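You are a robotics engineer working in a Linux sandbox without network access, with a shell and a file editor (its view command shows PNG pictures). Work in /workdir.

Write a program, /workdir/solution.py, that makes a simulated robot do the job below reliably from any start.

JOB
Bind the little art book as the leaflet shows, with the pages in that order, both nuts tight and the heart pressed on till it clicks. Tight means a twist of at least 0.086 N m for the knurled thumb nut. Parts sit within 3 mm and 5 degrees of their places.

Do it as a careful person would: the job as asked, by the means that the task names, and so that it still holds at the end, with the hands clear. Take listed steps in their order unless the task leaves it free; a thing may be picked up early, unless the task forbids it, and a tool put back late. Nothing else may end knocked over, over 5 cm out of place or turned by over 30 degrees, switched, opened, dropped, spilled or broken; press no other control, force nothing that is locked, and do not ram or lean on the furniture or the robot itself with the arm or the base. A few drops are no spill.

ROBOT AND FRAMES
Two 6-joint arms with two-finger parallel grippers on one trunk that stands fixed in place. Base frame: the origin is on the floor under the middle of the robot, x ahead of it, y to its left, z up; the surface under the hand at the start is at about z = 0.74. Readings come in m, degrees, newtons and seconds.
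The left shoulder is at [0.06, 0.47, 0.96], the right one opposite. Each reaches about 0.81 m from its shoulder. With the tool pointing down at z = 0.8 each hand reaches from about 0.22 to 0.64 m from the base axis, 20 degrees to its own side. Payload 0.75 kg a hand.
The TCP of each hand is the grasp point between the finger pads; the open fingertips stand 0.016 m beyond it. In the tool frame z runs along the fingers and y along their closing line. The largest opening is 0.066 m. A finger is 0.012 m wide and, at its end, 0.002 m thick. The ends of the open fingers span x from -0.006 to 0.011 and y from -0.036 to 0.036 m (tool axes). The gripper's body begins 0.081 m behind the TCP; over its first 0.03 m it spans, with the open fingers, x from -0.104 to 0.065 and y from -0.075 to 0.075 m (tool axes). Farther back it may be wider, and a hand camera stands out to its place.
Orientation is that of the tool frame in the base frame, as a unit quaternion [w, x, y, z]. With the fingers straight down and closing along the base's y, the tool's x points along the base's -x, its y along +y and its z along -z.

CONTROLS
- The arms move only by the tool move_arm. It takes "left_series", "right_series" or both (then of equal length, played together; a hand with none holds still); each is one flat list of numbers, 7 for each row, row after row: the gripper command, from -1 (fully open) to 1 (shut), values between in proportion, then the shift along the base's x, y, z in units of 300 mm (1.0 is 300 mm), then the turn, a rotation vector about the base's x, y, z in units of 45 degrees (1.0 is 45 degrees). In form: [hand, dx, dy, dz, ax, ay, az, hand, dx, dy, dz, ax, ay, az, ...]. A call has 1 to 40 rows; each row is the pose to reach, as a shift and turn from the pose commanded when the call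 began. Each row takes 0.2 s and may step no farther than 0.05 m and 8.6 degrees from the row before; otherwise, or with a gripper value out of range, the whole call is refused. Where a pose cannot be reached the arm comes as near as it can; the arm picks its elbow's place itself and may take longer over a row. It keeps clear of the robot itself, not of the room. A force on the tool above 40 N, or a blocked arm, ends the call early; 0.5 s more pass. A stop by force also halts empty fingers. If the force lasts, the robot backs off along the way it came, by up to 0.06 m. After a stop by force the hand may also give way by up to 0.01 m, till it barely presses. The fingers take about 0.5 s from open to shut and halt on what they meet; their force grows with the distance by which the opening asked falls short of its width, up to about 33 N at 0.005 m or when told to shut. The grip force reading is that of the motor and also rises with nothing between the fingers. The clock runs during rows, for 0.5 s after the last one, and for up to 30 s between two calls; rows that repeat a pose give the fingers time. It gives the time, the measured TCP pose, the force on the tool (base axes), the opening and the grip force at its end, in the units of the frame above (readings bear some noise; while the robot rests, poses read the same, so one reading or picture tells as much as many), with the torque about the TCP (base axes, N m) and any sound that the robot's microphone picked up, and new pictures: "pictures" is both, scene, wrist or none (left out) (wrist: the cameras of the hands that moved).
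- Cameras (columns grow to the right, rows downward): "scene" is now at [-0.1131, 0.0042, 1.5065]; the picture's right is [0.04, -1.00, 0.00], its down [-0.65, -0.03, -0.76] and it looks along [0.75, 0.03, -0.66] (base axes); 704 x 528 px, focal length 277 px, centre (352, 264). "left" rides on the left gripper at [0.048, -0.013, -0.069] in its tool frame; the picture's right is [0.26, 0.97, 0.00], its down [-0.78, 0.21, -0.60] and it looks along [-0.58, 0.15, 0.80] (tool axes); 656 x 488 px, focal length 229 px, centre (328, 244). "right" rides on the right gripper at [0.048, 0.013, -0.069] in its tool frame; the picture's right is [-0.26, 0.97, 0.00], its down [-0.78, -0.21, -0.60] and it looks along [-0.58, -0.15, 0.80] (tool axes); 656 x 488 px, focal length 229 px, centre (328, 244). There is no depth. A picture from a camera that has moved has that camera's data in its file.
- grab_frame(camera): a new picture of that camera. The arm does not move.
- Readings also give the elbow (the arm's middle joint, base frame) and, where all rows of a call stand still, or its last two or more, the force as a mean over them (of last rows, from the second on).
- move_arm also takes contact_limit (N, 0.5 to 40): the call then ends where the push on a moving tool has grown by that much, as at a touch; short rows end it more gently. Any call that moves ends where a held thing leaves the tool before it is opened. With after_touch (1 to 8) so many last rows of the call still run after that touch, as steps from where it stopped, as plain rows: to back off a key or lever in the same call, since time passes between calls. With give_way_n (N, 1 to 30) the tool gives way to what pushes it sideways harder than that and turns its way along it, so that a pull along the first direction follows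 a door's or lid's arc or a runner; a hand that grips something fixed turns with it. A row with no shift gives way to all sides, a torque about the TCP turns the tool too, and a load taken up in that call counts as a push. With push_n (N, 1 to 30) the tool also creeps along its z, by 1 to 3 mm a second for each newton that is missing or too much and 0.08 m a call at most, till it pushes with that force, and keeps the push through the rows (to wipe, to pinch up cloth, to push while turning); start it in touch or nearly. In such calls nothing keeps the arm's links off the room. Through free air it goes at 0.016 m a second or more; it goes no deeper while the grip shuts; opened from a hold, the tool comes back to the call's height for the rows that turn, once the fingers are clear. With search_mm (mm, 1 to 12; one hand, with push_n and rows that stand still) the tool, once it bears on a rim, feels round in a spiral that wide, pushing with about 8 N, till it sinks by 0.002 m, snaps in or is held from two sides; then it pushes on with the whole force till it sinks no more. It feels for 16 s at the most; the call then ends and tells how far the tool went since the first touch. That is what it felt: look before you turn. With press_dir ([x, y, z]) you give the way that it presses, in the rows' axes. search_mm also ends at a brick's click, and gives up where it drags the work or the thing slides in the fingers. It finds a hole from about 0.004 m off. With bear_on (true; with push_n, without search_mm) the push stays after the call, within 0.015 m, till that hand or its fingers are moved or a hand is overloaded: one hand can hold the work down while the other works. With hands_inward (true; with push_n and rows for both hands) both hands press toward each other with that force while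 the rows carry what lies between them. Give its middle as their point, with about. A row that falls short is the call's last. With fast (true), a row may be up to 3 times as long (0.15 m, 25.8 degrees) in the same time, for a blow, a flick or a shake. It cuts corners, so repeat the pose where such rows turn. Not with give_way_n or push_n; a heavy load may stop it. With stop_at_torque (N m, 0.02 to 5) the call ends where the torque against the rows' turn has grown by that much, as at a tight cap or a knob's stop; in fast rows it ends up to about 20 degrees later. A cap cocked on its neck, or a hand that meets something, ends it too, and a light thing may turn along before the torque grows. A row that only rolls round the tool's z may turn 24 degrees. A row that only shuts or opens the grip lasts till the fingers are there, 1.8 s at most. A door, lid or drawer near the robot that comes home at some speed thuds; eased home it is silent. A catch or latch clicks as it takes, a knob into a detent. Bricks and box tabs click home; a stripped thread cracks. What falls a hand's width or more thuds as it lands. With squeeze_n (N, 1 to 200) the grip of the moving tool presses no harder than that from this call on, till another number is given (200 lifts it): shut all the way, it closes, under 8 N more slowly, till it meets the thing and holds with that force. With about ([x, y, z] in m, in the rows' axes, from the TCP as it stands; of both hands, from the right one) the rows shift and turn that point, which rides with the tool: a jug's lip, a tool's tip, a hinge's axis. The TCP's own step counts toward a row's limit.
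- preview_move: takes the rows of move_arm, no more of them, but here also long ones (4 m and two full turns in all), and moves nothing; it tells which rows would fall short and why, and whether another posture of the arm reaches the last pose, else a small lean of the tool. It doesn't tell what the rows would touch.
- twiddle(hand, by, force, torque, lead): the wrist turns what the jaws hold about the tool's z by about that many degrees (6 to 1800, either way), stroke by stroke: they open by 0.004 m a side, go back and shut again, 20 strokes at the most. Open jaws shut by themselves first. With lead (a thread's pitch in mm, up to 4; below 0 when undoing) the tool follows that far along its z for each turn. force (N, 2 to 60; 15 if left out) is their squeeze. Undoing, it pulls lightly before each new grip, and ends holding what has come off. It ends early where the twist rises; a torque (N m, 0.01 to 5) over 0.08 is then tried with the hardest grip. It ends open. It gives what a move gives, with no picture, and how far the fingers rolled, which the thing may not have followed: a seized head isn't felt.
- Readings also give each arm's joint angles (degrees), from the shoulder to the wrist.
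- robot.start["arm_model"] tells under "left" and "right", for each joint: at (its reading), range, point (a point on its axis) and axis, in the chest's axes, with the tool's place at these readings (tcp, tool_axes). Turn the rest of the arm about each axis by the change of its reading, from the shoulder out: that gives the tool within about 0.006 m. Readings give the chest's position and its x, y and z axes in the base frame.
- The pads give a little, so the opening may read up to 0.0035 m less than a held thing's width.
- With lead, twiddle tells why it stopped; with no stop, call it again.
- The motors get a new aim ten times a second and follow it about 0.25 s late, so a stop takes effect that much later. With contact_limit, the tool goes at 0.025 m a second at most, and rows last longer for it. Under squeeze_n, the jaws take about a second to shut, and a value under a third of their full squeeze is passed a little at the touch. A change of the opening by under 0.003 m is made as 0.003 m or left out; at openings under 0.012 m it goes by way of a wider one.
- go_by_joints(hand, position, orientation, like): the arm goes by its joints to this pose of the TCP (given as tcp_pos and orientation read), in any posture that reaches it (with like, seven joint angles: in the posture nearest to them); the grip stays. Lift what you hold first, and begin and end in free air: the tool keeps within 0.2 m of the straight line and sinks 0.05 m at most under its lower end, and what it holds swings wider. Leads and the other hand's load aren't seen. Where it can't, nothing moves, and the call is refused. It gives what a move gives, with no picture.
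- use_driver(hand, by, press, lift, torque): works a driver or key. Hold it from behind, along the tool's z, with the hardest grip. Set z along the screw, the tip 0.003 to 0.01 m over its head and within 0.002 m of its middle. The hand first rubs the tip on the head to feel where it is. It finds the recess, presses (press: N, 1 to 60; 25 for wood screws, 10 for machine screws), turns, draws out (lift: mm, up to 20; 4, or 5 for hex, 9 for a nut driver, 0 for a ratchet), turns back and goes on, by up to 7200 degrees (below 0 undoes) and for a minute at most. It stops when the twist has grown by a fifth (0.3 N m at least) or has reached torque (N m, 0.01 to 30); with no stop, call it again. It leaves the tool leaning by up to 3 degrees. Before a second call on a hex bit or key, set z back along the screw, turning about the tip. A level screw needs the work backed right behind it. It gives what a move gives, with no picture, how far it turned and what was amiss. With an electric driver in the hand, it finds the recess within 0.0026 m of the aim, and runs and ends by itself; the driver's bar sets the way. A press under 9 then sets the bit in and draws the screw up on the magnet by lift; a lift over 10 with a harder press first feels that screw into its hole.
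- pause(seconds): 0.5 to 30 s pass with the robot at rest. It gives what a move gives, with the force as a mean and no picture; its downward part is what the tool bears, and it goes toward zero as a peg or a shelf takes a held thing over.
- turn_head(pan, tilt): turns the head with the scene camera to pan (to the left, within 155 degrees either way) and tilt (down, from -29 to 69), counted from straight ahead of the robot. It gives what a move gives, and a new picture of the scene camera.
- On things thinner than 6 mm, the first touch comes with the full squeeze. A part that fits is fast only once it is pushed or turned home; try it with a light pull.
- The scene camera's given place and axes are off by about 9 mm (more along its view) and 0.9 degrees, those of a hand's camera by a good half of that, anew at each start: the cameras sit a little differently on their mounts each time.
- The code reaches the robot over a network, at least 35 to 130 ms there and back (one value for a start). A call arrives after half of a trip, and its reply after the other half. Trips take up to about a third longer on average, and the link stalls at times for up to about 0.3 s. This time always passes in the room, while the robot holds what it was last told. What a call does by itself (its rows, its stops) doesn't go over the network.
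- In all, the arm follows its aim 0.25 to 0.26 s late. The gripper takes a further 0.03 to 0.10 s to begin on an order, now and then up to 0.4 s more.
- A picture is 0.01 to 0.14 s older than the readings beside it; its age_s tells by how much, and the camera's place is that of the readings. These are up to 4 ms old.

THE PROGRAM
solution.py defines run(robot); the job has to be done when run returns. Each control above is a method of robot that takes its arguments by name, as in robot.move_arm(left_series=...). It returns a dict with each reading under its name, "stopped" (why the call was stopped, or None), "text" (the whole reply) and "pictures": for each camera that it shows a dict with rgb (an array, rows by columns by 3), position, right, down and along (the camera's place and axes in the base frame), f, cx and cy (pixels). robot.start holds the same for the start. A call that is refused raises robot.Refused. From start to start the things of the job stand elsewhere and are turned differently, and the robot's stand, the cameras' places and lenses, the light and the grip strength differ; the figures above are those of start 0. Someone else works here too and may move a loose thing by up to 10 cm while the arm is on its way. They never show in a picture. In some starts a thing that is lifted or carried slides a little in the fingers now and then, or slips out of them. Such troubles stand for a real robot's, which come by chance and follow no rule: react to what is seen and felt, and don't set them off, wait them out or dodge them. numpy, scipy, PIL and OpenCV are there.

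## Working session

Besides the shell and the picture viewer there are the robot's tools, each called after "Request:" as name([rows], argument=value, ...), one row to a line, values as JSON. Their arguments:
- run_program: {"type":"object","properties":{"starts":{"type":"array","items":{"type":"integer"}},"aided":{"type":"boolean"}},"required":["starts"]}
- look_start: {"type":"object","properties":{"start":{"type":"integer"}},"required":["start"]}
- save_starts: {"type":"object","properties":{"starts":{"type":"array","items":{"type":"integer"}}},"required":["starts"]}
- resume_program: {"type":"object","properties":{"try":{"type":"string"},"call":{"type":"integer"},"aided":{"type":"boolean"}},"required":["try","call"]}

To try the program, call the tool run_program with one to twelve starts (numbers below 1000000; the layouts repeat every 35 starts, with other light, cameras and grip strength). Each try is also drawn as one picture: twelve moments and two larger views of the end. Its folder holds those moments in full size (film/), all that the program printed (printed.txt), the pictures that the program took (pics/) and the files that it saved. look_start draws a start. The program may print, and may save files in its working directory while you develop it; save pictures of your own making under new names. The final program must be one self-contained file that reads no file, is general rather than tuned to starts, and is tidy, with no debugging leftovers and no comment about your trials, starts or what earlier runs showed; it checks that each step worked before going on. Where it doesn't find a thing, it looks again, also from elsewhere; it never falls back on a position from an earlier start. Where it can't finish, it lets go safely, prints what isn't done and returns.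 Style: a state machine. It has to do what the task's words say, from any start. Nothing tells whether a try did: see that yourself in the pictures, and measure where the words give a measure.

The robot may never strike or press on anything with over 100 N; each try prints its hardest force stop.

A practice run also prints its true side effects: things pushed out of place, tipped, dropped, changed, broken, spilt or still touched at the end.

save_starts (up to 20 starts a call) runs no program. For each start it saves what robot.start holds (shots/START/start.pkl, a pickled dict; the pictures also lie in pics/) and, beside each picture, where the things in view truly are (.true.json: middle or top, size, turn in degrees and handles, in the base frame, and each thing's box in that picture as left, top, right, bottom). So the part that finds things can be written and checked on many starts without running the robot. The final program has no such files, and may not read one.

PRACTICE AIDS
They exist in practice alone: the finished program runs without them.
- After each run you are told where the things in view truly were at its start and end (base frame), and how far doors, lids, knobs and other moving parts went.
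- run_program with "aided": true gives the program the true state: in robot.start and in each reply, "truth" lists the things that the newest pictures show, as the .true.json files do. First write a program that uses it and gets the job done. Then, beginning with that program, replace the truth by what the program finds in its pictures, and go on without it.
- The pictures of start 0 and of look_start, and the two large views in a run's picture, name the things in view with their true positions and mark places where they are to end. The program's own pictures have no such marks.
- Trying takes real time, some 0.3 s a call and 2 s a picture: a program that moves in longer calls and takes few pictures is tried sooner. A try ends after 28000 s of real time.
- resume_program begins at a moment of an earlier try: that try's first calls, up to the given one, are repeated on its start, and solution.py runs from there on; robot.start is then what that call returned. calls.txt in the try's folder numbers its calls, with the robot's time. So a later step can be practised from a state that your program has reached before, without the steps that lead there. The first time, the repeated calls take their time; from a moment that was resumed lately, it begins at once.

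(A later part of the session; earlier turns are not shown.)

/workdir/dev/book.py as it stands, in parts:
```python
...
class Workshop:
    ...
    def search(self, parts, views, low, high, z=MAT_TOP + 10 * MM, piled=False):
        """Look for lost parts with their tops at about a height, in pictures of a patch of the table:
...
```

View /tmp/m.png

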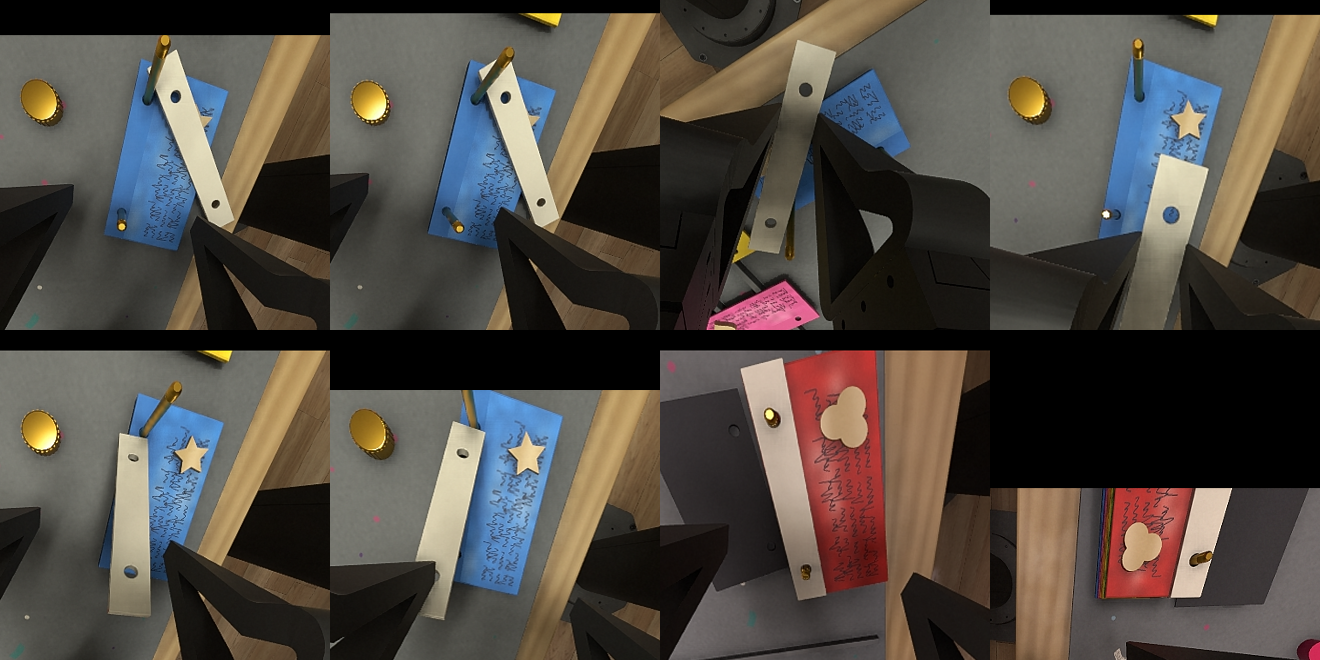

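```bash
cd /workdir; cat > dev/y7.py <<'E'
import glob,re,numpy as np,collections
D=collections.defaultdict(list); E=collections.defaultdict(list)
for f in sorted(glob.glob('/workdir/runs/05[1457]*/notes.txt')+glob.glob('/workdir/runs/060*/notes.txt')):
    name=None; st=None; last=None
    for l in open(f):
        if l.startswith('PLAN'): w=l.split(); name=w[2] if w[2] in('page','cover') else w[1]
        if l.startswith('  in hand'): w=l.split(); D[name].append((float(w[3]),int(w[2]),f[-23:-10]))
        if l.startswith('   examine'): last=l
        if l.startswith('  seen'): m=re.search(r'examine (.*?) (\d+) (\d+) ([\d.]+) ',last); E[name].append((float(m.group(4)),int(m.group(3)),f[-23:-10]))
for k,v in D.items(): v.sort(); print(k,len(v),v[:9])
for k,v in E.items(): v.sort(); print('look',k,len(v),v[:7])
E
python3 dev/y7.py; grep -A3 -B12 "holes have missed" runs/060_start177/notes.txt | grep -v "     home" | cut -c1-150;  grep -B8 -A2 "left the tool" runs/060_start177/notes.txt | grep -v "     home" | cut -c1-150; for r in 055 060; do grep -h "caught" runs/${r}_start*/notes.txt | wc -l; grep -h "threaded" runs/${r}_start*/notes.txt | wc -l; done
```

```text
page 714 [(0.43, 35, '/054_start110'), (0.63, 49, '/060_start183'), (0.68, 55, 's/051_start75'), (0.69, 54, '/060_start183'), (0.69, 56, '/054_start110'), (0.7, 55, '/060_start189'), (0.7, 55, 's/051_start78'), (0.7, 56, '/055_start106'), (0.71, 56, '/060_start179')]
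spacer 734 [(0.33, 18, '/060_start181'), (0.33, 18, '/060_start181'), (0.43, 19, '/060_start175'), (0.46, 25, 's/054_start80'), (0.46, 26, '/057_start144'), (0.46, 27, '/060_start184'), (0.48, 21, '/060_start175'), (0.48, 27, '/055_start108'), (0.49, 27, '/060_start180')]
cover 85 [(0.53, 34, 's/054_start81'), (0.68, 42, '/060_start183'), (0.68, 42, '/060_start183'), (0.75, 46, '/055_start116'), (0.76, 47, 's/055_start70'), (0.76, 47, 's/055_start70'), (0.77, 49, '/055_start123'), (0.78, 50, '/060_start177'), (0.78, 51, '/060_start189')]
nut 272 [(0.29, 5, 's/051_start87'), (0.31, 5, 's/051_start83'), (0.35, 6, '/055_start108'), (0.35, 6, '/060_start189'), (0.38, 6, '/054_start114'), (0.39, 7, 's/054_start89'), (0.41, 7, 's/054_start89'), (0.41, 9, '/060_start184'), (0.44, 7, 's/054_start87')]
heart 54 [(0.41, 9, '/060_start180'), (0.52, 11, '/054_start110'), (0.52, 12, 's/054_start89'), (0.55, 11, 's/055_start87'), (0.57, 13, '/054_start114'), (0.57, 13, 's/055_start89'), (0.6, 12, 's/051_start79'), (0.61, 14, '/060_start186'), (0.62, 13, 's/051_start83')]
look cover 121 [(0.58, 83, '/060_start183'), (0.58, 86, 's/055_start70'), (0.58, 88, 's/055_start70'), (0.59, 84, 's/055_start70'), (0.6, 80, 's/055_start87'), (0.6, 83, 's/054_start78'), (0.62, 85, 's/051_start78')]
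look page 406 [(0.49, 85, 's/051_start78'), (0.51, 86, '/055_start106'), (0.53, 88, '/055_start106'), (0.58, 100, 's/055_start87'), (0.59, 97, '/055_start106'), (0.62, 105, '/055_start106'), (0.64, 103, '/060_start189')]
look spacer 427 [(0.54, 74, '/060_start181'), (0.66, 100, '/060_start193'), (0.68, 97, 's/054_start70'), (0.68, 98, '/060_start193'), (0.7, 107, 's/055_start70'), (0.74, 98, 's/054_start80'), (0.74, 104, '/060_start191')]
look nut 135 [(0.41, 26, '/055_start108'), (0.45, 29, 's/054_start89'), (0.45, 29, 's/055_start89'), (0.48, 31, 's/054_start80'), (0.52, 33, 's/051_start87'), (0.52, 33, 's/055_start87'), (0.53, 34, 's/051_start87')]
look heart 58 [(0.5, 31, 's/051_start75'), (0.53, 33, 's/051_start88'), (0.53, 33, 's/054_start85'), (0.53, 33, 's/054_start89'), (0.55, 34, '/060_start186'), (0.55, 34, 's/055_start70'), (0.55, 34, 's/055_start89')]
    homed left 3.2 [0.19 0.71 0.48] [ 0.2   0.19 -0.07]
    homed left 3.2 [0.2  0.48 0.48] [ 0.01 -0.15 -0.05]
  caught 2.73 [-0.43 -0.41 -0.37] [-0.7 -0.9  7.7]
  caught 2.73 [ 0.72 -1.12  0.24] [-1.4  1.4  1.4]
SETBACK THREAD Setback('the holes have missed the posts') 
@ 404 RECOVER 458
@ 405 THREAD 458
  in hand 34 0.61 [-0.51  0.01  1.39 -0.15  3.93  0.5 ]
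    homed right 1.5 [-0.22  0.62  0.11] [-0.18 -0.01  0.28]
  sunk -0.79 [-0.33  1.28  0.79]
  gripped 17.5 12.7
  lifted 17.5
@ 500 THREAD 512
  in hand 49 0.89 [-1.31  0.   -2.65 -0.02 -0.04 -0.01]
  beside 54.7 [-36. -36.  20.] -0.0
   STOPPED stopped in row 7 (right hand): the held thing left the tool; the commanded pose is now the measured one []
SETBACK THREAD Setback('a move was cut short: stopped in row 7 (right hand): the held thing left the tool; the commanded pose is now the measured one'
@ 502 RECOVER 515
@ 505 SEARCH 517
112
149
126
150
```

```bash
cd /workdir; wc -l src/*.py
```

```text
   434 src/a_core.py
   153 src/b_parts.py
   370 src/c_vision.py
    45 src/d_room.py
   343 src/e_work.py
   347 src/f_plan.py
   746 src/g_job.py
  2438 total
```

```bash
cd /workdir; cat src/g_job.py | head -520
```

```text
# ---------------------------------------------------------------------------------------------
# The job
# ---------------------------------------------------------------------------------------------

class State(Enum):
    SURVEY = auto()
    PLAN = auto()
    LOOK = auto()
    SEARCH = auto()
    LOCATE = auto()
    DRAG = auto()
    SLIDE = auto()
    PICK = auto()
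    SET_DOWN = auto()
    THREAD = auto()
    SEAT = auto()
    SCREW = auto()
    TIGHTEN = auto()
    PRESS = auto()
    CHECK = auto()
    RECOVER = auto()
    FINISH = auto()
    DONE = auto()


PATIENCE = 90  # steps without a part being added to the book
# How far a held part may slide (mm) and swivel (degrees), along and about the tool's axes.
PLAY = {PAGE: (3, 0.25, 3, 0.6, 3, 0.6), NUT: (1.5, 0.25, 0.5, 0.05, 0.05, 0.05), HEART: (2, 0.25, 1, 0.6, 1.2, 3.5)}
# Where a nut is tried on its post (mm, along the tool's x and y); the first is surely beside the hole.
PROBES = (1, 5), (1, 0), (3.2, 0), (-1.2, 0), (0, 2), (2, -2), (2, 2), (0, -2)
# A nut runs free for about six turns and is seated after seven; it takes more where the thread catches late.
FREE_RUN, MOST_TURNS = 2260 * DEG, 3600 * DEG
TIGHT = 0.14  # N m: the twist that is asked for, with a margin for the fingertips' friction on the cover
PROOFS = 3  # tests that a nut has to withstand, and one more for each in which it gives


class Binder(Workshop):
    """The states of the job; each does one step, checks it, and names the next state."""

    def __init__(self, robot):
        super().__init__(robot)
        self.part = self.move = self.failed = self.reason = self.trouble = self.doubted = None
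        self.steps = self.setbacks = self.helps = self.record = 0
        self.slack = []  # the nuts that are on, but not known to be tight
        self.proofs = {}  # for those that resist, how many tests they have withstood
        self.twists = {nut: [] for nut in self.nuts}
        self.turned = dict.fromkeys(self.nuts, 0.0)
        self.complaints, self.clues = [], []

    def step(self, state):
        """Run one state. Whatever goes wrong in it leads to RECOVER, and too long without progress to FINISH."""
        self.steps += 1
        if len(self.seats) > self.record:
            self.record, self.steps = len(self.seats), 0
        if self.steps > PATIENCE and not self.carried or self.steps > PATIENCE + 10:
            self.complaints.append(f"The work does not get on ({self.reason or 'no step has failed'}).")
            state = State.FINISH
        try:
            return getattr(self, "do_" + state.name.lower())()
        except Exception as setback:
            log("SETBACK", state.name, repr(setback), "" if isinstance(setback, Setback) else __import__("traceback").format_exc())  #DEV
            self.setbacks, self.reason = self.setbacks + 1, str(setback)
            self.failed = self.failed if state is State.RECOVER else state
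            return State.RECOVER

    # Finding and planning

    def do_survey(self):
        self.survey()
        log("lost", [part.name for part in self.parts if part.lost])  #DEV
        return State.PLAN if self.back.lost else State.LOCATE

    def next_parts(self):
        """The parts of which one has to be moved next, and the places that it may go to."""
        step = gap(self.back.pose, self.site)
        if np.linalg.norm(step[:3]) > 10 * MM or np.linalg.norm(step[3:]) > 10 * DEG:
            return [self.back], [self.site]
        order = [*itertools.chain(*(([page], self.spacers) for page in self.pages)), [self.front], self.nuts, self.nuts,
                 [self.heart]]
        parts = [part for part in order[len(self.seats) - 1] if part not in self.seats]
        shape, seat = parts[0].shape, self.stack_top @ shift(z=parts[0].shape.thickness)
        if shape is NUT:
            return parts, [seat @ shift(*self.free_post) @ turn("z", yaw * DEG) for yaw in range(0, 360, 15)]
        if shape is HEART:
            return parts, [self.stack_top @ HEART_SEAT]
        return parts, [seat @ level(0, 0, RELEASE_HEIGHT[shape], k * np.pi) for k in range(shape.symmetry)]

    @property
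    def free_post(self):
        seats = [self.seats[nut][0, 3] for nut in self.nuts if nut in self.seats]
        return POSTS[1] if seats and seats[0] < 0 else POSTS[0]

    def do_plan(self):
        self.setbacks = self.helps = 0
        for part in self.parts:
            if part.pose is None or part is self.top and part.lost:
                return self.miss(part)
        if self.slack:
            self.part = self.slack[0]
            return State.TIGHTEN
        if not self.loose:
            return State.FINISH
        if self.loose == [self.heart] and self.clicked:
            return State.CHECK
        if self.site is None:
            self.site = choose_site(self)
            log("site", apply(self.site, BACK_COVER.middle) * 1000)  #DEV
        for part in (*self.nuts, self.heart) if len(self.seats) < 3 and self.steps < PATIENCE / 2 else ():
            if (planner := Planner(self, part)).awkward() and (move := planner.aside([])):
                return self.adopt(move)
        parts, places = self.next_parts()
        for part in sorted(self.loose, key=lambda part: -part.pose[2, 3]):
            if not part.lost and self.piled(part):
                planner = Planner(self, part)
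                if move := part in parts and planner.direct(places) or planner.aside([]) or planner.by_sliding():
                    return self.adopt(move)
        planners = [Planner(self, part) for part in parts if not part.lost]
        if not planners:
            return self.miss(parts[0])
        planners.sort(key=lambda planner: planner.starts[0][0] if planner.starts else np.inf)
        ways = Planner.direct, Planner.by_stop, Planner.by_drag, Planner.by_clearing, Planner.by_shifting
        for means, planner in itertools.product(ways, planners):
            if move := means(planner, places):
                return self.adopt(move)
        if self.doubted is not parts[0]:
            self.doubted = parts[0]
            return self.miss(parts[0])
        self.complaints.append(f"No hand can take the {parts[0].name} where it lies.")
        return State.FINISH

    def adopt(self, move):
        self.move, self.part = move, move.part
        log("PLAN", self.part.name, move.arm.side, move.way.name, self.part.middle * 1000, move.target[:3, 3] * 1000, move.cost)  #DEV
        return State.LOOK

    def miss(self, part, views=()):
        """Note that a part is not where some pictures should show it, so that it is searched for."""
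        self.part, self.clues, part.lost = part, list(views), True
        self.trouble = self.mat[:3, 3] if part.pose is None else part.middle
        return State.SEARCH

    def do_look(self):
        part, expected = self.part, self.part.pose
        self.take(self.move.arm)
        views = self.close_views(part.middle, expected @ self.move.hold.tool)
        pose = examine(views, part, expected)
        if pose is None:
            return self.miss(part, views)
        self.settle(part, pose)
        step = gap(expected, part.pose)
        log("  seen", step[:3] * 1000, step[3:] / DEG)  #DEV
        was_face_down, part.face_down = part.face_down, part.shape is PAGE and shows_blank_side(views, pose)
        if np.linalg.norm(step[:3]) > 5 * MM or np.linalg.norm(step[3:]) > 10 * DEG or part.face_down != was_face_down:
            return State.PLAN
        return {Way.DRAG: State.DRAG, Way.SLIDE: State.SLIDE}.get(self.move.way, State.PICK)

    def do_search(self):
        """Look round the place of some trouble, ever wider while the part in work is not found, and then
        all over again. The pictures that missed it serve only at first, since it may have been moving."""
        part, views = self.part, []
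        for attempt, (inner, outer) in itertools.product(range(2), ((0.0, 0.12), (0.12, 0.25), (0.25, 0.9))):
            views = views * bool(inner) + self.look_round(self.trouble, inner, outer, attempt)
            self.review(part, views + self.clues, self.trouble, outer)
            self.clues = []
            log("  searched", outer, len(views), [part.name for part in self.parts if part.lost])  #DEV
            if part.lost:
                continue
            if self.over_post(part):
                self.mount(part)
                part.on_posts = True
            return State.SEAT if self.over_posts(part) else State.LOCATE
        self.complaints.append(f"The {part.name} cannot be found.")
        return State.FINISH

    def over_posts(self, part):
        """Whether a loose board lies with its holes at the posts."""
        return part.shape in BOARDS and part not in self.seats and distance(part.pose, self.back.pose) < 8 * MM

    def over_post(self, part):
        """Whether a loose nut stands with its hole at the free post."""
        return (part.shape is NUT and part not in self.seats and self.top is self.front
                and distance(part.pose, self.back.pose @ shift(*self.free_post)) < 3 * MM)

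    def book_views(self, point):
        tool = self.back.pose @ pointing((1 + self.arm.sign) * np.pi / 2, -20 * DEG)
        return self.close_views(point, tool)

    def do_locate(self):
        top = self.top
        if top.pose is None:
            return self.miss(top)
        self.take(self.best_arm(top.middle))
        views = self.book_views(top.middle)
        for guess in self.top_guesses():
            if (pose := examine(views, top, guess)) is not None:
                log("  located", gap(top.pose, pose)[:3] * 1000, gap(top.pose, pose)[3:] / DEG)  #DEV
                self.settle(top, pose)
                return State.PLAN
        return State.PLAN if self.covered(top) else self.miss(top, views)

    # Moving parts

    def reach_round(self, tool, opening, depth):
        """Come down to a pose with the fingers open; the last stretch, of that depth, is straight."""
        arm = self.arm
        arm.set_opening(opening)
        self.travel(arm.drawn_in(shift(z=depth + 30 * MM) @ tool))
        if arm.home_in(shift(z=depth) @ tool, np.eye(4), 1.2 * MM, tries=4) > 2.5 * MM:
            raise Setback("the hand does not come to rest over the " + self.part.name)
        short = arm.sink(arm.tool[2, 3] - tool[2, 3])
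        if distance(arm.tool, tool) > 2.5 * MM and short < 1.5 * MM:
            arm.creep(gap(arm.tool, tool)[:3] * [1, 1, 0])
        return short

    def take_hold(self):
        """Close the fingers on a part. On one that lies astray they keep bearing on what is under it."""
        part, arm, hold, astray = self.part, self.arm, self.move.hold, self.astray(self.part)
        short = self.reach_round(part.pose @ hold.tool, hold.opening, hold.depth + 2 * MM)
        log("  sunk", short * 1000, gap(arm.tool, part.pose @ hold.tool)[:3] * 1000)  #DEV
        if short > (hold.depth if astray else min(hold.depth - 1.2 * MM, 3 * MM)):
            raise Setback("the fingers do not get round the " + part.name)
        if hold.width:
            if not astray:
                arm.ease()
            arm.squeeze(15 if part.shape in BOARDS else 30)
            log("  gripped", arm.opening * 1000, arm.reply[arm.side + "_gripper_force"])  #DEV
            if not arm.grips(hold.width):
                raise Setback("the fingers have not closed on the " + part.name)

    def do_drag(self):
        part, arm, pinched = self.part, self.arm, self.move.hold.width > 0
        self.take_hold()
        way = gap(part.pose, self.move.target)[:3] * [1, 1, 0]
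        end = shift(*way) @ arm.tool
        self.settle(part, shift(*way) @ part.pose)
        if pinched:
            arm.glide(end, speed=0.04)
            arm.release()
        else:
            arm.glide(shift(*way / np.linalg.norm(way) * RAKE_GAP) @ end, end, speed=0.04)
        arm.rise(self.clear_height())
        return State.LOCATE if part in self.seats else State.PLAN

    def do_slide(self):
        arm, way = self.arm, gap(self.part.pose, self.move.target)[:3]
        self.take_hold()
        arm.play([shift(*share * way) @ arm.aim for share in np.linspace(0, 1, 12)], push_n=4)
        arm.take_aim()
        arm.rise(self.clear_height())
        return self.miss(self.part)

    def do_pick(self):
        part, arm, hold = self.part, self.arm, self.move.hold
        self.take_hold()
        held = inverse(arm.tool) @ part.pose
        self.carried, self.held = part, shift(y=(inverse(hold.tool) - held)[1, 3]) @ held
        self.setbacks, part.on_posts = 0, False
        arm.rise(30 * MM)
        log("  lifted", arm.opening * 1000)  #DEV
        if not arm.grips(hold.width):
            raise Setback("the " + part.name + " has stayed behind")
        return self.delivery()

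    def delivery(self):
        """The state that brings the carried part to its target."""
        if self.move.way is not Way.BIND or self.part is self.back:
            return State.SET_DOWN
        return {NUT: State.SCREW, HEART: State.PRESS}.get(self.part.shape, State.THREAD)

    def in_hand(self):
        """Measure how the carried part sits in the fingers. The pads centre it between them, so it
        can only slide and swivel in their plane. Returns the picture, with the part masked."""
        part, hold, view = self.carried, self.move.hold, self.snap()
        tool = view.camera @ inverse(self.arm.camera_in_tool())
        play = np.multiply(PLAY.get(part.shape, PLAY[PAGE]), [MM] * 3 + [DEG] * 3)
        free = play > [0.3 * MM] * 3 + [1 * DEG] * 3
        held = nudge(gap(np.eye(4), self.held @ hold.tool) * free) @ inverse(hold.tool)
        pose, count, share = fit([view], part, tool @ held, play, (20, 12, 6, 3, 2), axes=inverse(held))
        log("  in hand", count, share, gap(np.eye(4), inverse(tool) @ pose @ hold.tool) / ([MM] * 3 + [DEG] * 3))  #DEV
        seen = count >= 8 and share > (0.25 if part.shape in BOARDS else 0.4)
        if not self.arm.grips(hold.width) or not seen and part.shape is not NUT:
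            raise Setback("the " + part.name + " does not show in the hand")
        self.held = inverse(tool) @ pose if seen else held
        view.hide(apply(inverse(view.camera) @ tool @ self.held, part.corners()), 3)
        return view

    @property
    def load(self):
        """The pose of the carried part."""
        return self.arm.tool @ self.held

    def lower(self, z, stride=5 * MM):
        """Lower the carried part to a height. Returns by how much it has stayed above."""
        return self.arm.sink(self.load[2, 3] - z, stride)

    def let_go(self, pose):
        arm = self.arm
        arm.ease()
        arm.release()
        self.carried.pose, self.carried = pose, None
        arm.rise(self.clear_height())

    def clear_height(self):
        """How far the hand has to rise to be clear of what it has been working on."""
        near = self.back.pose is not None and distance(self.arm.tool, self.back.pose) < 0.1
        return np.clip(near * (self.tips[2, 3] + 35 * MM - self.arm.tool[2, 3]) if near else 0, 30 * MM, 0.1)

    def do_set_down(self):
        part, arm, target = self.part, self.arm, self.move.target
        self.travel(arm.drawn_in(shift(z=35 * MM) @ target @ inverse(self.held)))
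        if part is not self.back:
            with contextlib.suppress(Setback):
                self.in_hand()
        arm.home_in(shift(z=4 * MM) @ target, self.held, 2 * MM, tries=2)
        short = self.lower(target[2, 3] - 0.5 * MM)
        overhang = part.lowest(self.load) - apply(arm.tool, hand_points(arm.opening))[:, 2].min()
        log("  set down", short * 1000, overhang * 1000)  #DEV
        if short > 4 * MM + max(0.0, overhang):
            raise Setback("something lies under the " + part.name)
        self.let_go(level(*target[:2, 3], part.lowest(target) + part.shape.thickness, yaw_of(target)))
        if self.move.way is Way.TURN_OVER:
            part.face_down = False
            return self.miss(part)
        if self.setbacks:
            return State.SEARCH
        return State.LOCATE if part is self.back else State.PLAN

    # Boards

    def find_posts(self, view, posts=POSTS):
        """Refine the book's place by the tips of its posts. Returns their frame, or None if one does not show."""
        spread = np.array([0.7 * MM, 0.7 * MM, 0.5 * MM, 1e-4, 1e-4, 0.8 * DEG])
        tips, _, _ = fit([view], Part("posts", Pins(posts), ()), self.tips, spread, (4, 3, 2))
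        shares = [fit([view], Part("post", Pins([post]), ()), tips, spread / 100, (2,))[2] for post in posts]
        log("  posts", np.array(shares), gap(self.tips, tips)[:3] * 1000, gap(self.tips, tips)[5] / DEG)  #DEV
        if min(shares) < 0.35:
            return None
        self.place_book(tips)
        return tips

    def top_guesses(self):
        """Where the book's uppermost board may be: where it was, or turned about one of the posts."""
        angles, posts = np.array([12, -12, 24, -24, 36, -36]) * DEG, apply(self.back.pose, POSTS)
        return [self.top.pose] + [shift(*post) @ turn("z", angle) @ shift(*-post) @ self.top.pose
                                  for angle in angles for post in posts]

    def find_book(self, views):
        """Refine the book's place by its uppermost board."""
        fits = []
        for guess in self.top_guesses():
            fits.append(fit(views, self.top, guess, ANYHOW * [1, 1, 0.5, 1, 1, 1], (12, 6, 4, 2, 2)))
            if fits[-1][2] > 0.65:
                break
        pose, count, share = max(fits, key=lambda found: found[1])
        log("  book", len(fits), count, share, gap(self.top.pose, pose)[:3] * 1000, gap(self.top.pose, pose)[3:] / DEG)  #DEV
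        if count < 15 or share < 0.45:
            raise Setback("the book is not where it was")
        self.place_book(levelled(pose) @ inverse(self.seats[self.top]))

    def aim_at_posts(self, view, posts=POSTS):
        """The frame between the tips, as they show in a picture or else as the uppermost board does."""
        undisturbed = self.top is not self.front and not self.setbacks
        tips = self.find_posts(view, posts) if undisturbed else None
        if tips is None:
            self.find_book([view])
            tips = self.find_posts(view, posts)
        return self.tips if tips is None else tips

    def beside_posts(self, goal, posts=POSTS):
        """Bring the load near a goal, to where the camera sees the tips past it and past the fingers."""
        view, relief = self.in_hand(), self.relief()
        sight = cv2.distanceTransform(np.pad(view.clear, 1), cv2.DIST_L2, 3)
        points = apply(self.tips, np.concatenate([posts, posts - [0, 0, 6 * MM]]))
        steps, options = lattice(range(-90, 91, 6), range(-78, 79, 6), (20, 35, 50)), []
        for yaw in np.arange(-30, 31, 15):
            tool = goal @ turn("z", yaw * DEG) @ inverse(self.held)
            pixels = view.pixels(apply(inverse(tool @ self.arm.camera_in_tool()), points - steps[:, None]))
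            margins = map_coordinates(sight, pixels.T[::-1] + 1, order=0).min(0)
            costs = np.linalg.norm(steps, axis=1) / MM + abs(yaw) + 8 * np.maximum(0, 14 - margins)
            options += [(cost, shift(*step) @ tool) for cost, step in zip(costs, steps)]
        for cost, pose in sorted(options, key=lambda option: option[0]):
            if self.arm.spare(pose) > 5 * MM and self.room(self.arm, pose, relief) > 10 * MM:
                log("  beside", cost, gap(goal, pose @ self.held)[:3] * 1000, gap(goal, pose @ self.held)[5] / DEG)  #DEV
                return self.travel(pose)
        raise Setback("the hand cannot get near the posts")

    def facing(self, pose):
        """The seat on top of the stack for the board in work, the way round that is nearest to a pose."""
        halves = round(wrap(yaw_of(pose) - yaw_of(self.back.pose)) / np.pi) * (self.part.shape.symmetry - 1)
        return level(0, 0, self.part.shape.thickness, halves * np.pi)

    def work_down(self, z, stride, wiggles):
        """Lower the carried board to a height; where it catches, bear on it lightly and wiggle it.
        Returns whether it has got there."""
        arm, angles = self.arm, [angle * DEG for angle in range(3, 3 + wiggles)]
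        while (short := self.lower(z, stride)) > 1.5 * MM:
            while self.load[2, 3] - z > short - 1.2 * MM:
                log("  caught", short * 1000, gap(self.load, self.tips @ self.facing(self.move.target))[:3] * 1000, arm.force)  #DEV
                if not angles:
                    return False
                arm.bear_down(7)
                arm.wiggle(angles.pop(0))
        return True

    def do_thread(self):
        """Put a board over the tips, past the step where the posts widen, and down to the stack."""
        arm, over = self.arm, self.facing(self.move.target)
        self.beside_posts(self.tips @ over)
        tips = self.aim_at_posts(self.in_hand())
        arm.home_in(shift(z=1.5 * MM) @ tips @ over, self.held, 0.6 * MM)
        start, lowest = (tips @ over)[2, 3], (self.stack_top @ over)[2, 3] + RELEASE_HEIGHT[self.part.shape]
        if not self.work_down(start - 4 * MM, 3 * MM, wiggles=1):
            raise Setback("the holes have missed the posts")
        if self.work_down(np.clip(lowest, start - 10 * MM, start - 8 * MM), 4 * MM, wiggles=3):
            self.work_down(lowest, 7 * MM, wiggles=2)
        if self.part is self.front:
            arm.wiggle(2.5 * DEG)  # It ends at the step, and may rest there on one side unfelt.
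        log("  threaded", gap(self.stack_top @ over, self.load)[:3] * 1000, gap(self.stack_top @ over, self.load)[5] / DEG, arm.force)  #DEV
        self.place_book(self.load @ inverse(over))
        self.let_go(self.stack_top @ over)
        return State.SEAT

    def on_posts(self, views, seat):
        """Find the board in work on the posts, on its seat or caught above it; None if it is not there."""
        fits = [fit(views, self.part, shift(z=rise) @ seat, ANYHOW, (12, 8, 4, 2, 2))
                for rise in np.arange(0, self.tips[2, 3] - seat[2, 3] + 5 * MM, 8 * MM)]
        pose, count, share = max(fits, key=lambda found: found[1])
        log("  seated", count, share, gap(seat, pose)[:3] * 1000, gap(seat, pose)[3:] / DEG)  #DEV
        there = count >= 25 and share > 0.45 and distance(pose, seat) < 8 * MM and abs(gap(seat, pose)[5]) < 8 * DEG
        return pose if there else None

    def do_seat(self):
        """Check that a board has gone all the way down the posts, and help it if it has not."""
        part, over = self.part, self.facing(self.part.pose)
        seat = self.stack_top @ over

        def down(pose):
            return (apply(pose, POSTS)[:, 2] - seat[2, 3]).max() < 2.2 * MM

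        self.take(self.arm or self.best_arm(part.middle)).set_opening(FULL_OPENING)
        views = [self.snap()]
        pose = self.on_posts(views, seat)
        if pose is None or not down(pose):
            views = self.book_views(apply(seat, part.shape.middle))
            pose = self.on_posts(views, seat)
        if pose is None:
            self.helps += 1
            return self.miss(part, views) if self.helps < 3 else State.LOCATE
        if down(pose):
            self.place_book(pose @ inverse(over))
            self.bind(part, over)
            self.find_posts(views[-1])
            return State.PLAN
        part.pose, part.lost, part.on_posts = pose, False, True
        self.helps += 1
        if self.helps > 2:
            return State.PLAN
        arm = self.touch(pose[:3, 3])
        for _ in range(2):
            arm.sink(arm.tool[2, 3] - seat[2, 3] - FINGERTIP[2] + 2 * MM)
            arm.wiggle(7 * DEG)
        arm.ease()
        arm.rise(self.clear_height())
        return State.SEAT

    def touch(self, point):
        """Bring the shut fingertips down on a point of the book. Returns the arm."""
        arm = self.take(self.best_arm(point))
        tool = turn("z", yaw_of(self.back.pose)) @ pointing((1 + arm.sign) * np.pi / 2)
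        tool = shift(*point - tool[:3, :3] @ FINGERTIP) @ tool
        self.reach_round(tool, 0.0, 3 * MM)
        return arm

    # Nuts

    def cover_at_post(self):
        """Where the front cover shows round the free post, past the nut in the hand."""
        view = self.snap()
        view.hide(apply(inverse(view.camera) @ self.load, self.part.corners()), 3)
        pose, _, _ = fit([view], self.front, self.front.pose, ANYHOW, (16, 12, 6, 4, 2, 2))
        log("  cover", *fit([view], self.front, pose, ANYHOW / 100, (2,))[1:], (apply(pose, self.free_post) - apply(self.front.pose, self.free_post)) * 1000, gap(self.front.pose, pose)[3:] / DEG)  #DEV
        return apply(pose, self.free_post)

    def feel_for_tip(self, goal):
        """Touch the post with the nut, here and there round a goal, till it sinks deeper than it
        did before, or till the book comes up with it because the thread has caught."""
        arm, axes, heights, covers = self.arm, goal @ inverse(self.held), [], []
        for x, y in PROBES:
            arm.home_in(shift(*axes[:2, :2] @ [x * MM, y * MM], 3 * MM) @ goal, self.held, 0.6 * MM, tries=3)
            self.lower(goal[2, 3] - 6 * MM, 1.5 * MM)
            drop = gap(self.load, goal)[2]
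            log("  probe", x, y, axes[:3, :3].T @ gap(goal, self.load)[:3] * 1000, arm.preload * 1000, arm.force)  #DEV
            if drop > 4.2 * MM:
                raise Setback("the nut has missed the post")
            if not heights and drop < -2.8 * MM:
                self.held = shift(z=-drop) @ self.held
                raise Setback("the nut has slid in the fingers")
            if heights and drop > 1.2 * MM:
                return
            heights.append(self.load[2, 3])
            arm.rise(8 * MM)
            covers.append(self.cover_at_post())
            if covers[-1][2] > covers[0][2] + 2.5 * MM:
                self.lower(heights[-1] - 3 * MM, 1.5 * MM)
                return
            drift = np.clip(covers[-1] - covers[-2:][0], -1.5 * MM, 1.5 * MM)
            goal = shift(*drift[:2], np.median(heights) - goal[2, 3]) @ goal
        raise Setback("the nut does not go over the post")

    def mount(self, nut):
        """Note that a nut is on the free post. Working on it may shake the other one loose."""
        self.slack, self.carried = [nut, *(other for other in self.nuts if other in self.seats)], None
        self.proofs, self.twists[nut] = {other: PROOFS - 1 for other in self.slack[1:]}, []
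        self.bind(nut, shift(*self.free_post) @ shift(z=NUT.thickness + 4 * MM))

    def do_screw(self):
        """Set a nut on its post and give it its first turn."""
        part, arm, post = self.part, self.arm, self.free_post
        seat = shift(*post) @ shift(z=NUT.thickness)
        wound = arm.wound_back(self.tips @ seat @ inverse(self.held)) @ self.held
```

```bash
cd /workdir; sed -n '520,760p' src/g_job.py
```

```text
        wound = arm.wound_back(self.tips @ seat @ inverse(self.held)) @ self.held
        over = seat @ turn("z", yaw_of(wound) - yaw_of(self.tips))
        self.beside_posts(self.tips @ over, post[None])
        self.feel_for_tip(self.aim_at_posts(self.in_hand(), post[None]) @ over)
        self.mount(part)
        self.turned[part] = 0.0
        self.light_stroke()
        log("  started", gap(self.tips @ over, self.load)[:3] * 1000)  #DEV
        arm.release()
        arm.rise(30 * MM)
        return State.PLAN

    def find_nut(self):
        """Find the nut in work on its post. Returns the point of the cover under it, or None if it has come off."""
        part = self.part
        views = self.close_views(part.middle, self.arm.wound_back(part.pose @ holds(NUT)[0].tool))
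        self.find_book(views)
        pose, count, share = fit(views, part, part.pose, np.array([0.7 * MM, 0.7 * MM, 2 * MM, 1e-4, 1e-4, 1e-4]), (6, 4, 2, 2))
        log("  nut", count, share, (inverse(self.front.pose) @ pose)[:3, 3] * 1000, round(self.turned[part] / DEG))  #DEV
        if count < 12 or share < 0.4 or distance(pose, part.pose) > 2.5 * MM or min(marks_seen(views, part, pose)) < 1:
            pose = part.pose if part.on_posts else None
        return None if pose is None else np.r_[pose[:2, 3], self.front.pose[2, 3]]

    def do_tighten(self):
        """One stroke of the wrist: light while the nut runs free, firm near its seat, a test once it resists."""
        part = self.part
        arm = self.take(self.best_arm(part.middle))
        foot = self.find_nut()
        if foot is None:
            self.slack.remove(part)
            del self.seats[part]
            return self.miss(part)
        tool = arm.wound_back(shift(*foot) @ shift(z=FINGERTIP[2] + 1.5 * MM) @ pointing(0))
        self.dev_watch()  #DEV
        if part in self.proofs:
            # Closing along the spine, with the pads centred, the fingertips cannot catch on the cover's edge.
            roll = (yaw_of(tool) - yaw_of(self.back.pose) - 110 * DEG) % np.pi
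            self.grip_nut(tool @ turn("z", roll) @ shift(-FINGERTIP[0]))
            self.test_stroke()
        elif self.turned[part] + 2 * ROLL_RANGE > FREE_RUN:
            self.grip_nut(tool)
            self.firm_stroke()
        else:
            self.grip_nut(shift(z=4 * MM) @ tool)
            self.light_stroke()
        arm.release(rolls=np.linspace(0.3, 1.5, 5) * DEG)
        arm.rise(30 * MM)
        self.dev_nut("released")  #DEV
        self.seats[part][2, 3] = self.seats[self.front][2, 3] + NUT.thickness + 4 * MM * max(0, 1 - self.turned[part] / FREE_RUN)
        if part in self.slack and self.turned[part] > MOST_TURNS:
            self.slack.remove(part)
            self.complaints.append("A nut is down, but has not been felt to be tight.")
        self.steps -= 2
        return State.PLAN if self.slack else State.LOCATE

    def grip_nut(self, tool):
        hold, self.part.on_posts = holds(NUT)[0], False
        self.reach_round(tool, hold.opening, 4 * MM)
        self.arm.squeeze(200)
        if not self.arm.grips(hold.width):
            raise Setback("the nut is not between the fingers")
        self.part.on_posts = True
        self.dev_nut("gripped")  #DEV

    def light_stroke(self):
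        """Turn the nut as far as the wrist goes, following it down its thread."""
        arm, before = self.arm, self.arm.roll_left
        arm.roll(before, 12 * DEG, push_n=6, stop_at_torque=0.08)
        self.turned[self.part] += before - arm.roll_left
        arm.take_aim()

    def twist_on(self, angle):
        """Turn the gripped nut a little further. Returns the twist that it takes."""
        arm = self.arm
        arm.roll(angle, 5 * DEG)
        self.turned[self.part] += angle
        self.dev_nut("twist", round(self.turned[self.part] / DEG), arm.twist, arm.force, arm.opening * 1000, arm.tool[:3, 3] * 1000)  #DEV
        return arm.twist

    def resisted(self, twists):
        """Whether some twists exceed, by what is asked for, the friction that was felt while the nut ran."""
        return np.mean(twists) > np.mean(sorted(self.twists[self.part])[:4]) + TIGHT

    def firm_stroke(self):
        """Press the stack together with the fingertips and turn on, till the nut resists or the pads slip round it."""
        arm, twists = self.arm, self.twists[self.part]
        arm.bear_down(22, 1.5 * MM)
        opening, first = arm.opening, len(twists)
        while arm.roll_left > 15 * DEG:
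            arm.bear_down(22)
            twists.append(self.twist_on(15 * DEG))
            if len(twists) > first + 1 and self.resisted(twists[-2:]) or arm.opening < opening - 0.7 * MM:
                self.proofs[self.part] = 0
                return

    def test_stroke(self):
        """Turn on by small steps, too few for the fingertips' friction to build up, till the nut resists."""
        arm, part = self.arm, self.part
        arm.bear_down(26, 1.5 * MM)
        arm.bear_down(26)
        twists = [self.twist_on(3 * DEG) for _ in range(6)]
        while len(twists) < 10 and not self.resisted(twists[-4:]):
            twists.append(self.twist_on(3 * DEG))
        log("  test", np.mean(twists[1:4]), np.mean(twists[-4:]), np.mean(sorted(self.twists[part])[:4]))  #DEV
        self.proofs[part] += 1 if self.resisted(twists[-4:]) else -1
        if self.proofs[part] == PROOFS:
            self.slack.remove(part)
        elif self.proofs[part] < 0:
            del self.proofs[part]

    def dev_watch(self):  #DEV
        if "truth" not in self.robot.start or self.turned[self.part] + 2 * ROLL_RANGE < FREE_RUN:  #DEV
            return  #DEV
        self.robot.turn_head(pan=150, tilt=0)  #DEV
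        self.robot.grab_frame(camera=[a.side for a in self.arms if a is not self.arm][0])  #DEV
        for yaw, lean in (0, -10), (0, 10), (90, 0), (-90, 0), (40, 0), (-40, 0):  #DEV
            self.look_at(self.front.middle, yaw * DEG, lean * DEG, 0.11)  #DEV
            names = [x["name"] for x in self.robot.grab_frame(camera=self.arm.side)["truth"]]  #DEV
            if all(any(word in name for name in names) for word in ("nut", "back")):  #DEV
                return  #DEV

    def dev_nut(self, *tag):  #DEV
        t = self.arm.reply.get("truth", [])  #DEV
        back = [x for x in t if "back" in x["name"]] or [x for x in t if "front" in x["name"]]  #DEV
        nuts = [(x["name"][-1], round((back[0]["yaw"] - x["yaw"]) % 360)) for x in t if back and "nut" in x["name"] and x["centre"][2] > 0.79]  #DEV
        log("  ", *tag, nuts, [x["name"][:1] + str(x["yaw"]) for x in back])  #DEV

    # The heart

    @property
    def clicked(self):
        return any(arm.clicked for arm in self.arms)

    def push_till_click(self, forces):
        """Push ever harder till the heart clicks, then take the hand off it."""
        arm = self.arm
        for force in forces:
            if not arm.clicked:
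                arm.bear_down(force)
                log("  push", force, arm.force, arm.tool[:3, 3] * 1000)  #DEV
        arm.bear_down(0)
        arm.release()
        arm.rise(self.clear_height())

    def do_press(self):
        """Set the heart on its stud and push it home, as hard as the grip on it allows."""
        arm = self.arm
        self.travel(shift(z=35 * MM) @ self.front.pose @ HEART_SEAT @ inverse(self.held))
        self.find_book([self.in_hand()])
        seat, arm.clicked = self.front.pose @ HEART_SEAT, False
        arm.home_in(shift(z=STUD[2] + 2 * MM) @ seat, self.held, 0.6 * MM)
        self.heart.pose, self.carried = seat, None
        arm.sink(self.load[2, 3] - seat[2, 3], 2 * MM)
        log("  heart", (inverse(seat) @ self.load)[:3, 3] * 1000, gap(seat, self.load)[3:] / DEG)  #DEV
        self.push_till_click((12, 18, 24))
        return State.CHECK

    def do_check(self):
        """See that the heart sits as it should. If it has not clicked, press on its top, or else take it off again."""
        part = self.part = self.heart
        self.take(self.arm or self.best_arm(self.front.middle))
        views = self.book_views(apply(self.front.pose, STUD))
        with contextlib.suppress(Setback):
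            self.find_book(views)
        seat = self.front.pose @ HEART_SEAT
        pose, count, share = fit(views, part, seat, np.array([5 * MM, 5 * MM, 2 * MM, 0.02, 0.02, 0.2]), (12, 8, 4, 2, 2))
        log("  check", self.clicked, count, share, (inverse(seat) @ pose)[:3, 3] * 1000, gap(seat, pose)[3:] / DEG)  #DEV
        if count < 15 or share < 0.4:
            for arm in self.arms:
                arm.clicked = False
            return self.miss(part, views)
        part.pose, in_place = pose, distance(pose, seat) < 3 * MM
        if self.clicked:
            self.bind(part, HEART_SEAT)
            if not in_place or abs(gap(seat, pose)[5]) > 5 * DEG:
                self.complaints.append("The heart sits askew.")
        elif in_place and not self.helps:
            self.helps += 1
            self.touch(apply(pose, HEART.middle))
            self.push_till_click((15, 22, 29, 36))
            return State.CHECK
        return State.PLAN

    # Trouble and the end

    def do_recover(self):
        """With the part still in hand: try again, then put it back, then lay it down on the spot; a
        nut is put back at once, for a new grip. With an empty hand: get clear and look at what has happened."""
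        if self.failed is State.SURVEY:
            return State.SURVEY
        arm, part = self.take(self.arm or self.arms[0]), self.carried
        if self.setbacks == 1 or part is None:
            self.trouble = arm.tool[:3, 3]
        if part and arm.grips(self.move.hold.width):
            if self.setbacks <= 3:
                arm.rise(self.clear_height())
                if self.setbacks == 3 or self.failed is State.SCREW:
                    self.move = replace(self.move, target=part.pose, way=Way.SET_DOWN)
                return self.delivery()
            self.lower(TABLE_TOP + part.shape.thickness)
        if part:
            part.pose = level(*self.load[:2, 3], MAT_TOP + part.shape.thickness, yaw_of(self.load))
            self.carried, part.lost, self.trouble = None, True, part.middle
        if arm.grip == 1:
            arm.release()
        arm.rise(self.clear_height())
        if self.part is None:
            return State.PLAN
        return State.SEAT if self.part.pose is not None and self.over_posts(self.part) else State.SEARCH

    def do_finish(self):
            if self.carried:
                self.lower(TABLE_TOP + self.carried.shape.thickness)
                self.let_go(self.load)
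            if self.arm:
                self.take(self.arm)
                self.park()
        left = [part.name for part in self.loose] + ["tightening of a nut"] * bool(self.slack)
        print(*self.complaints, "Not done: " + ", ".join(left) + "." if left else "The book is bound.")
        return State.DONE


def run(robot):
    binder, state = Binder(robot), State.SURVEY
    while state is not State.DONE:
        state = binder.step(state)
```

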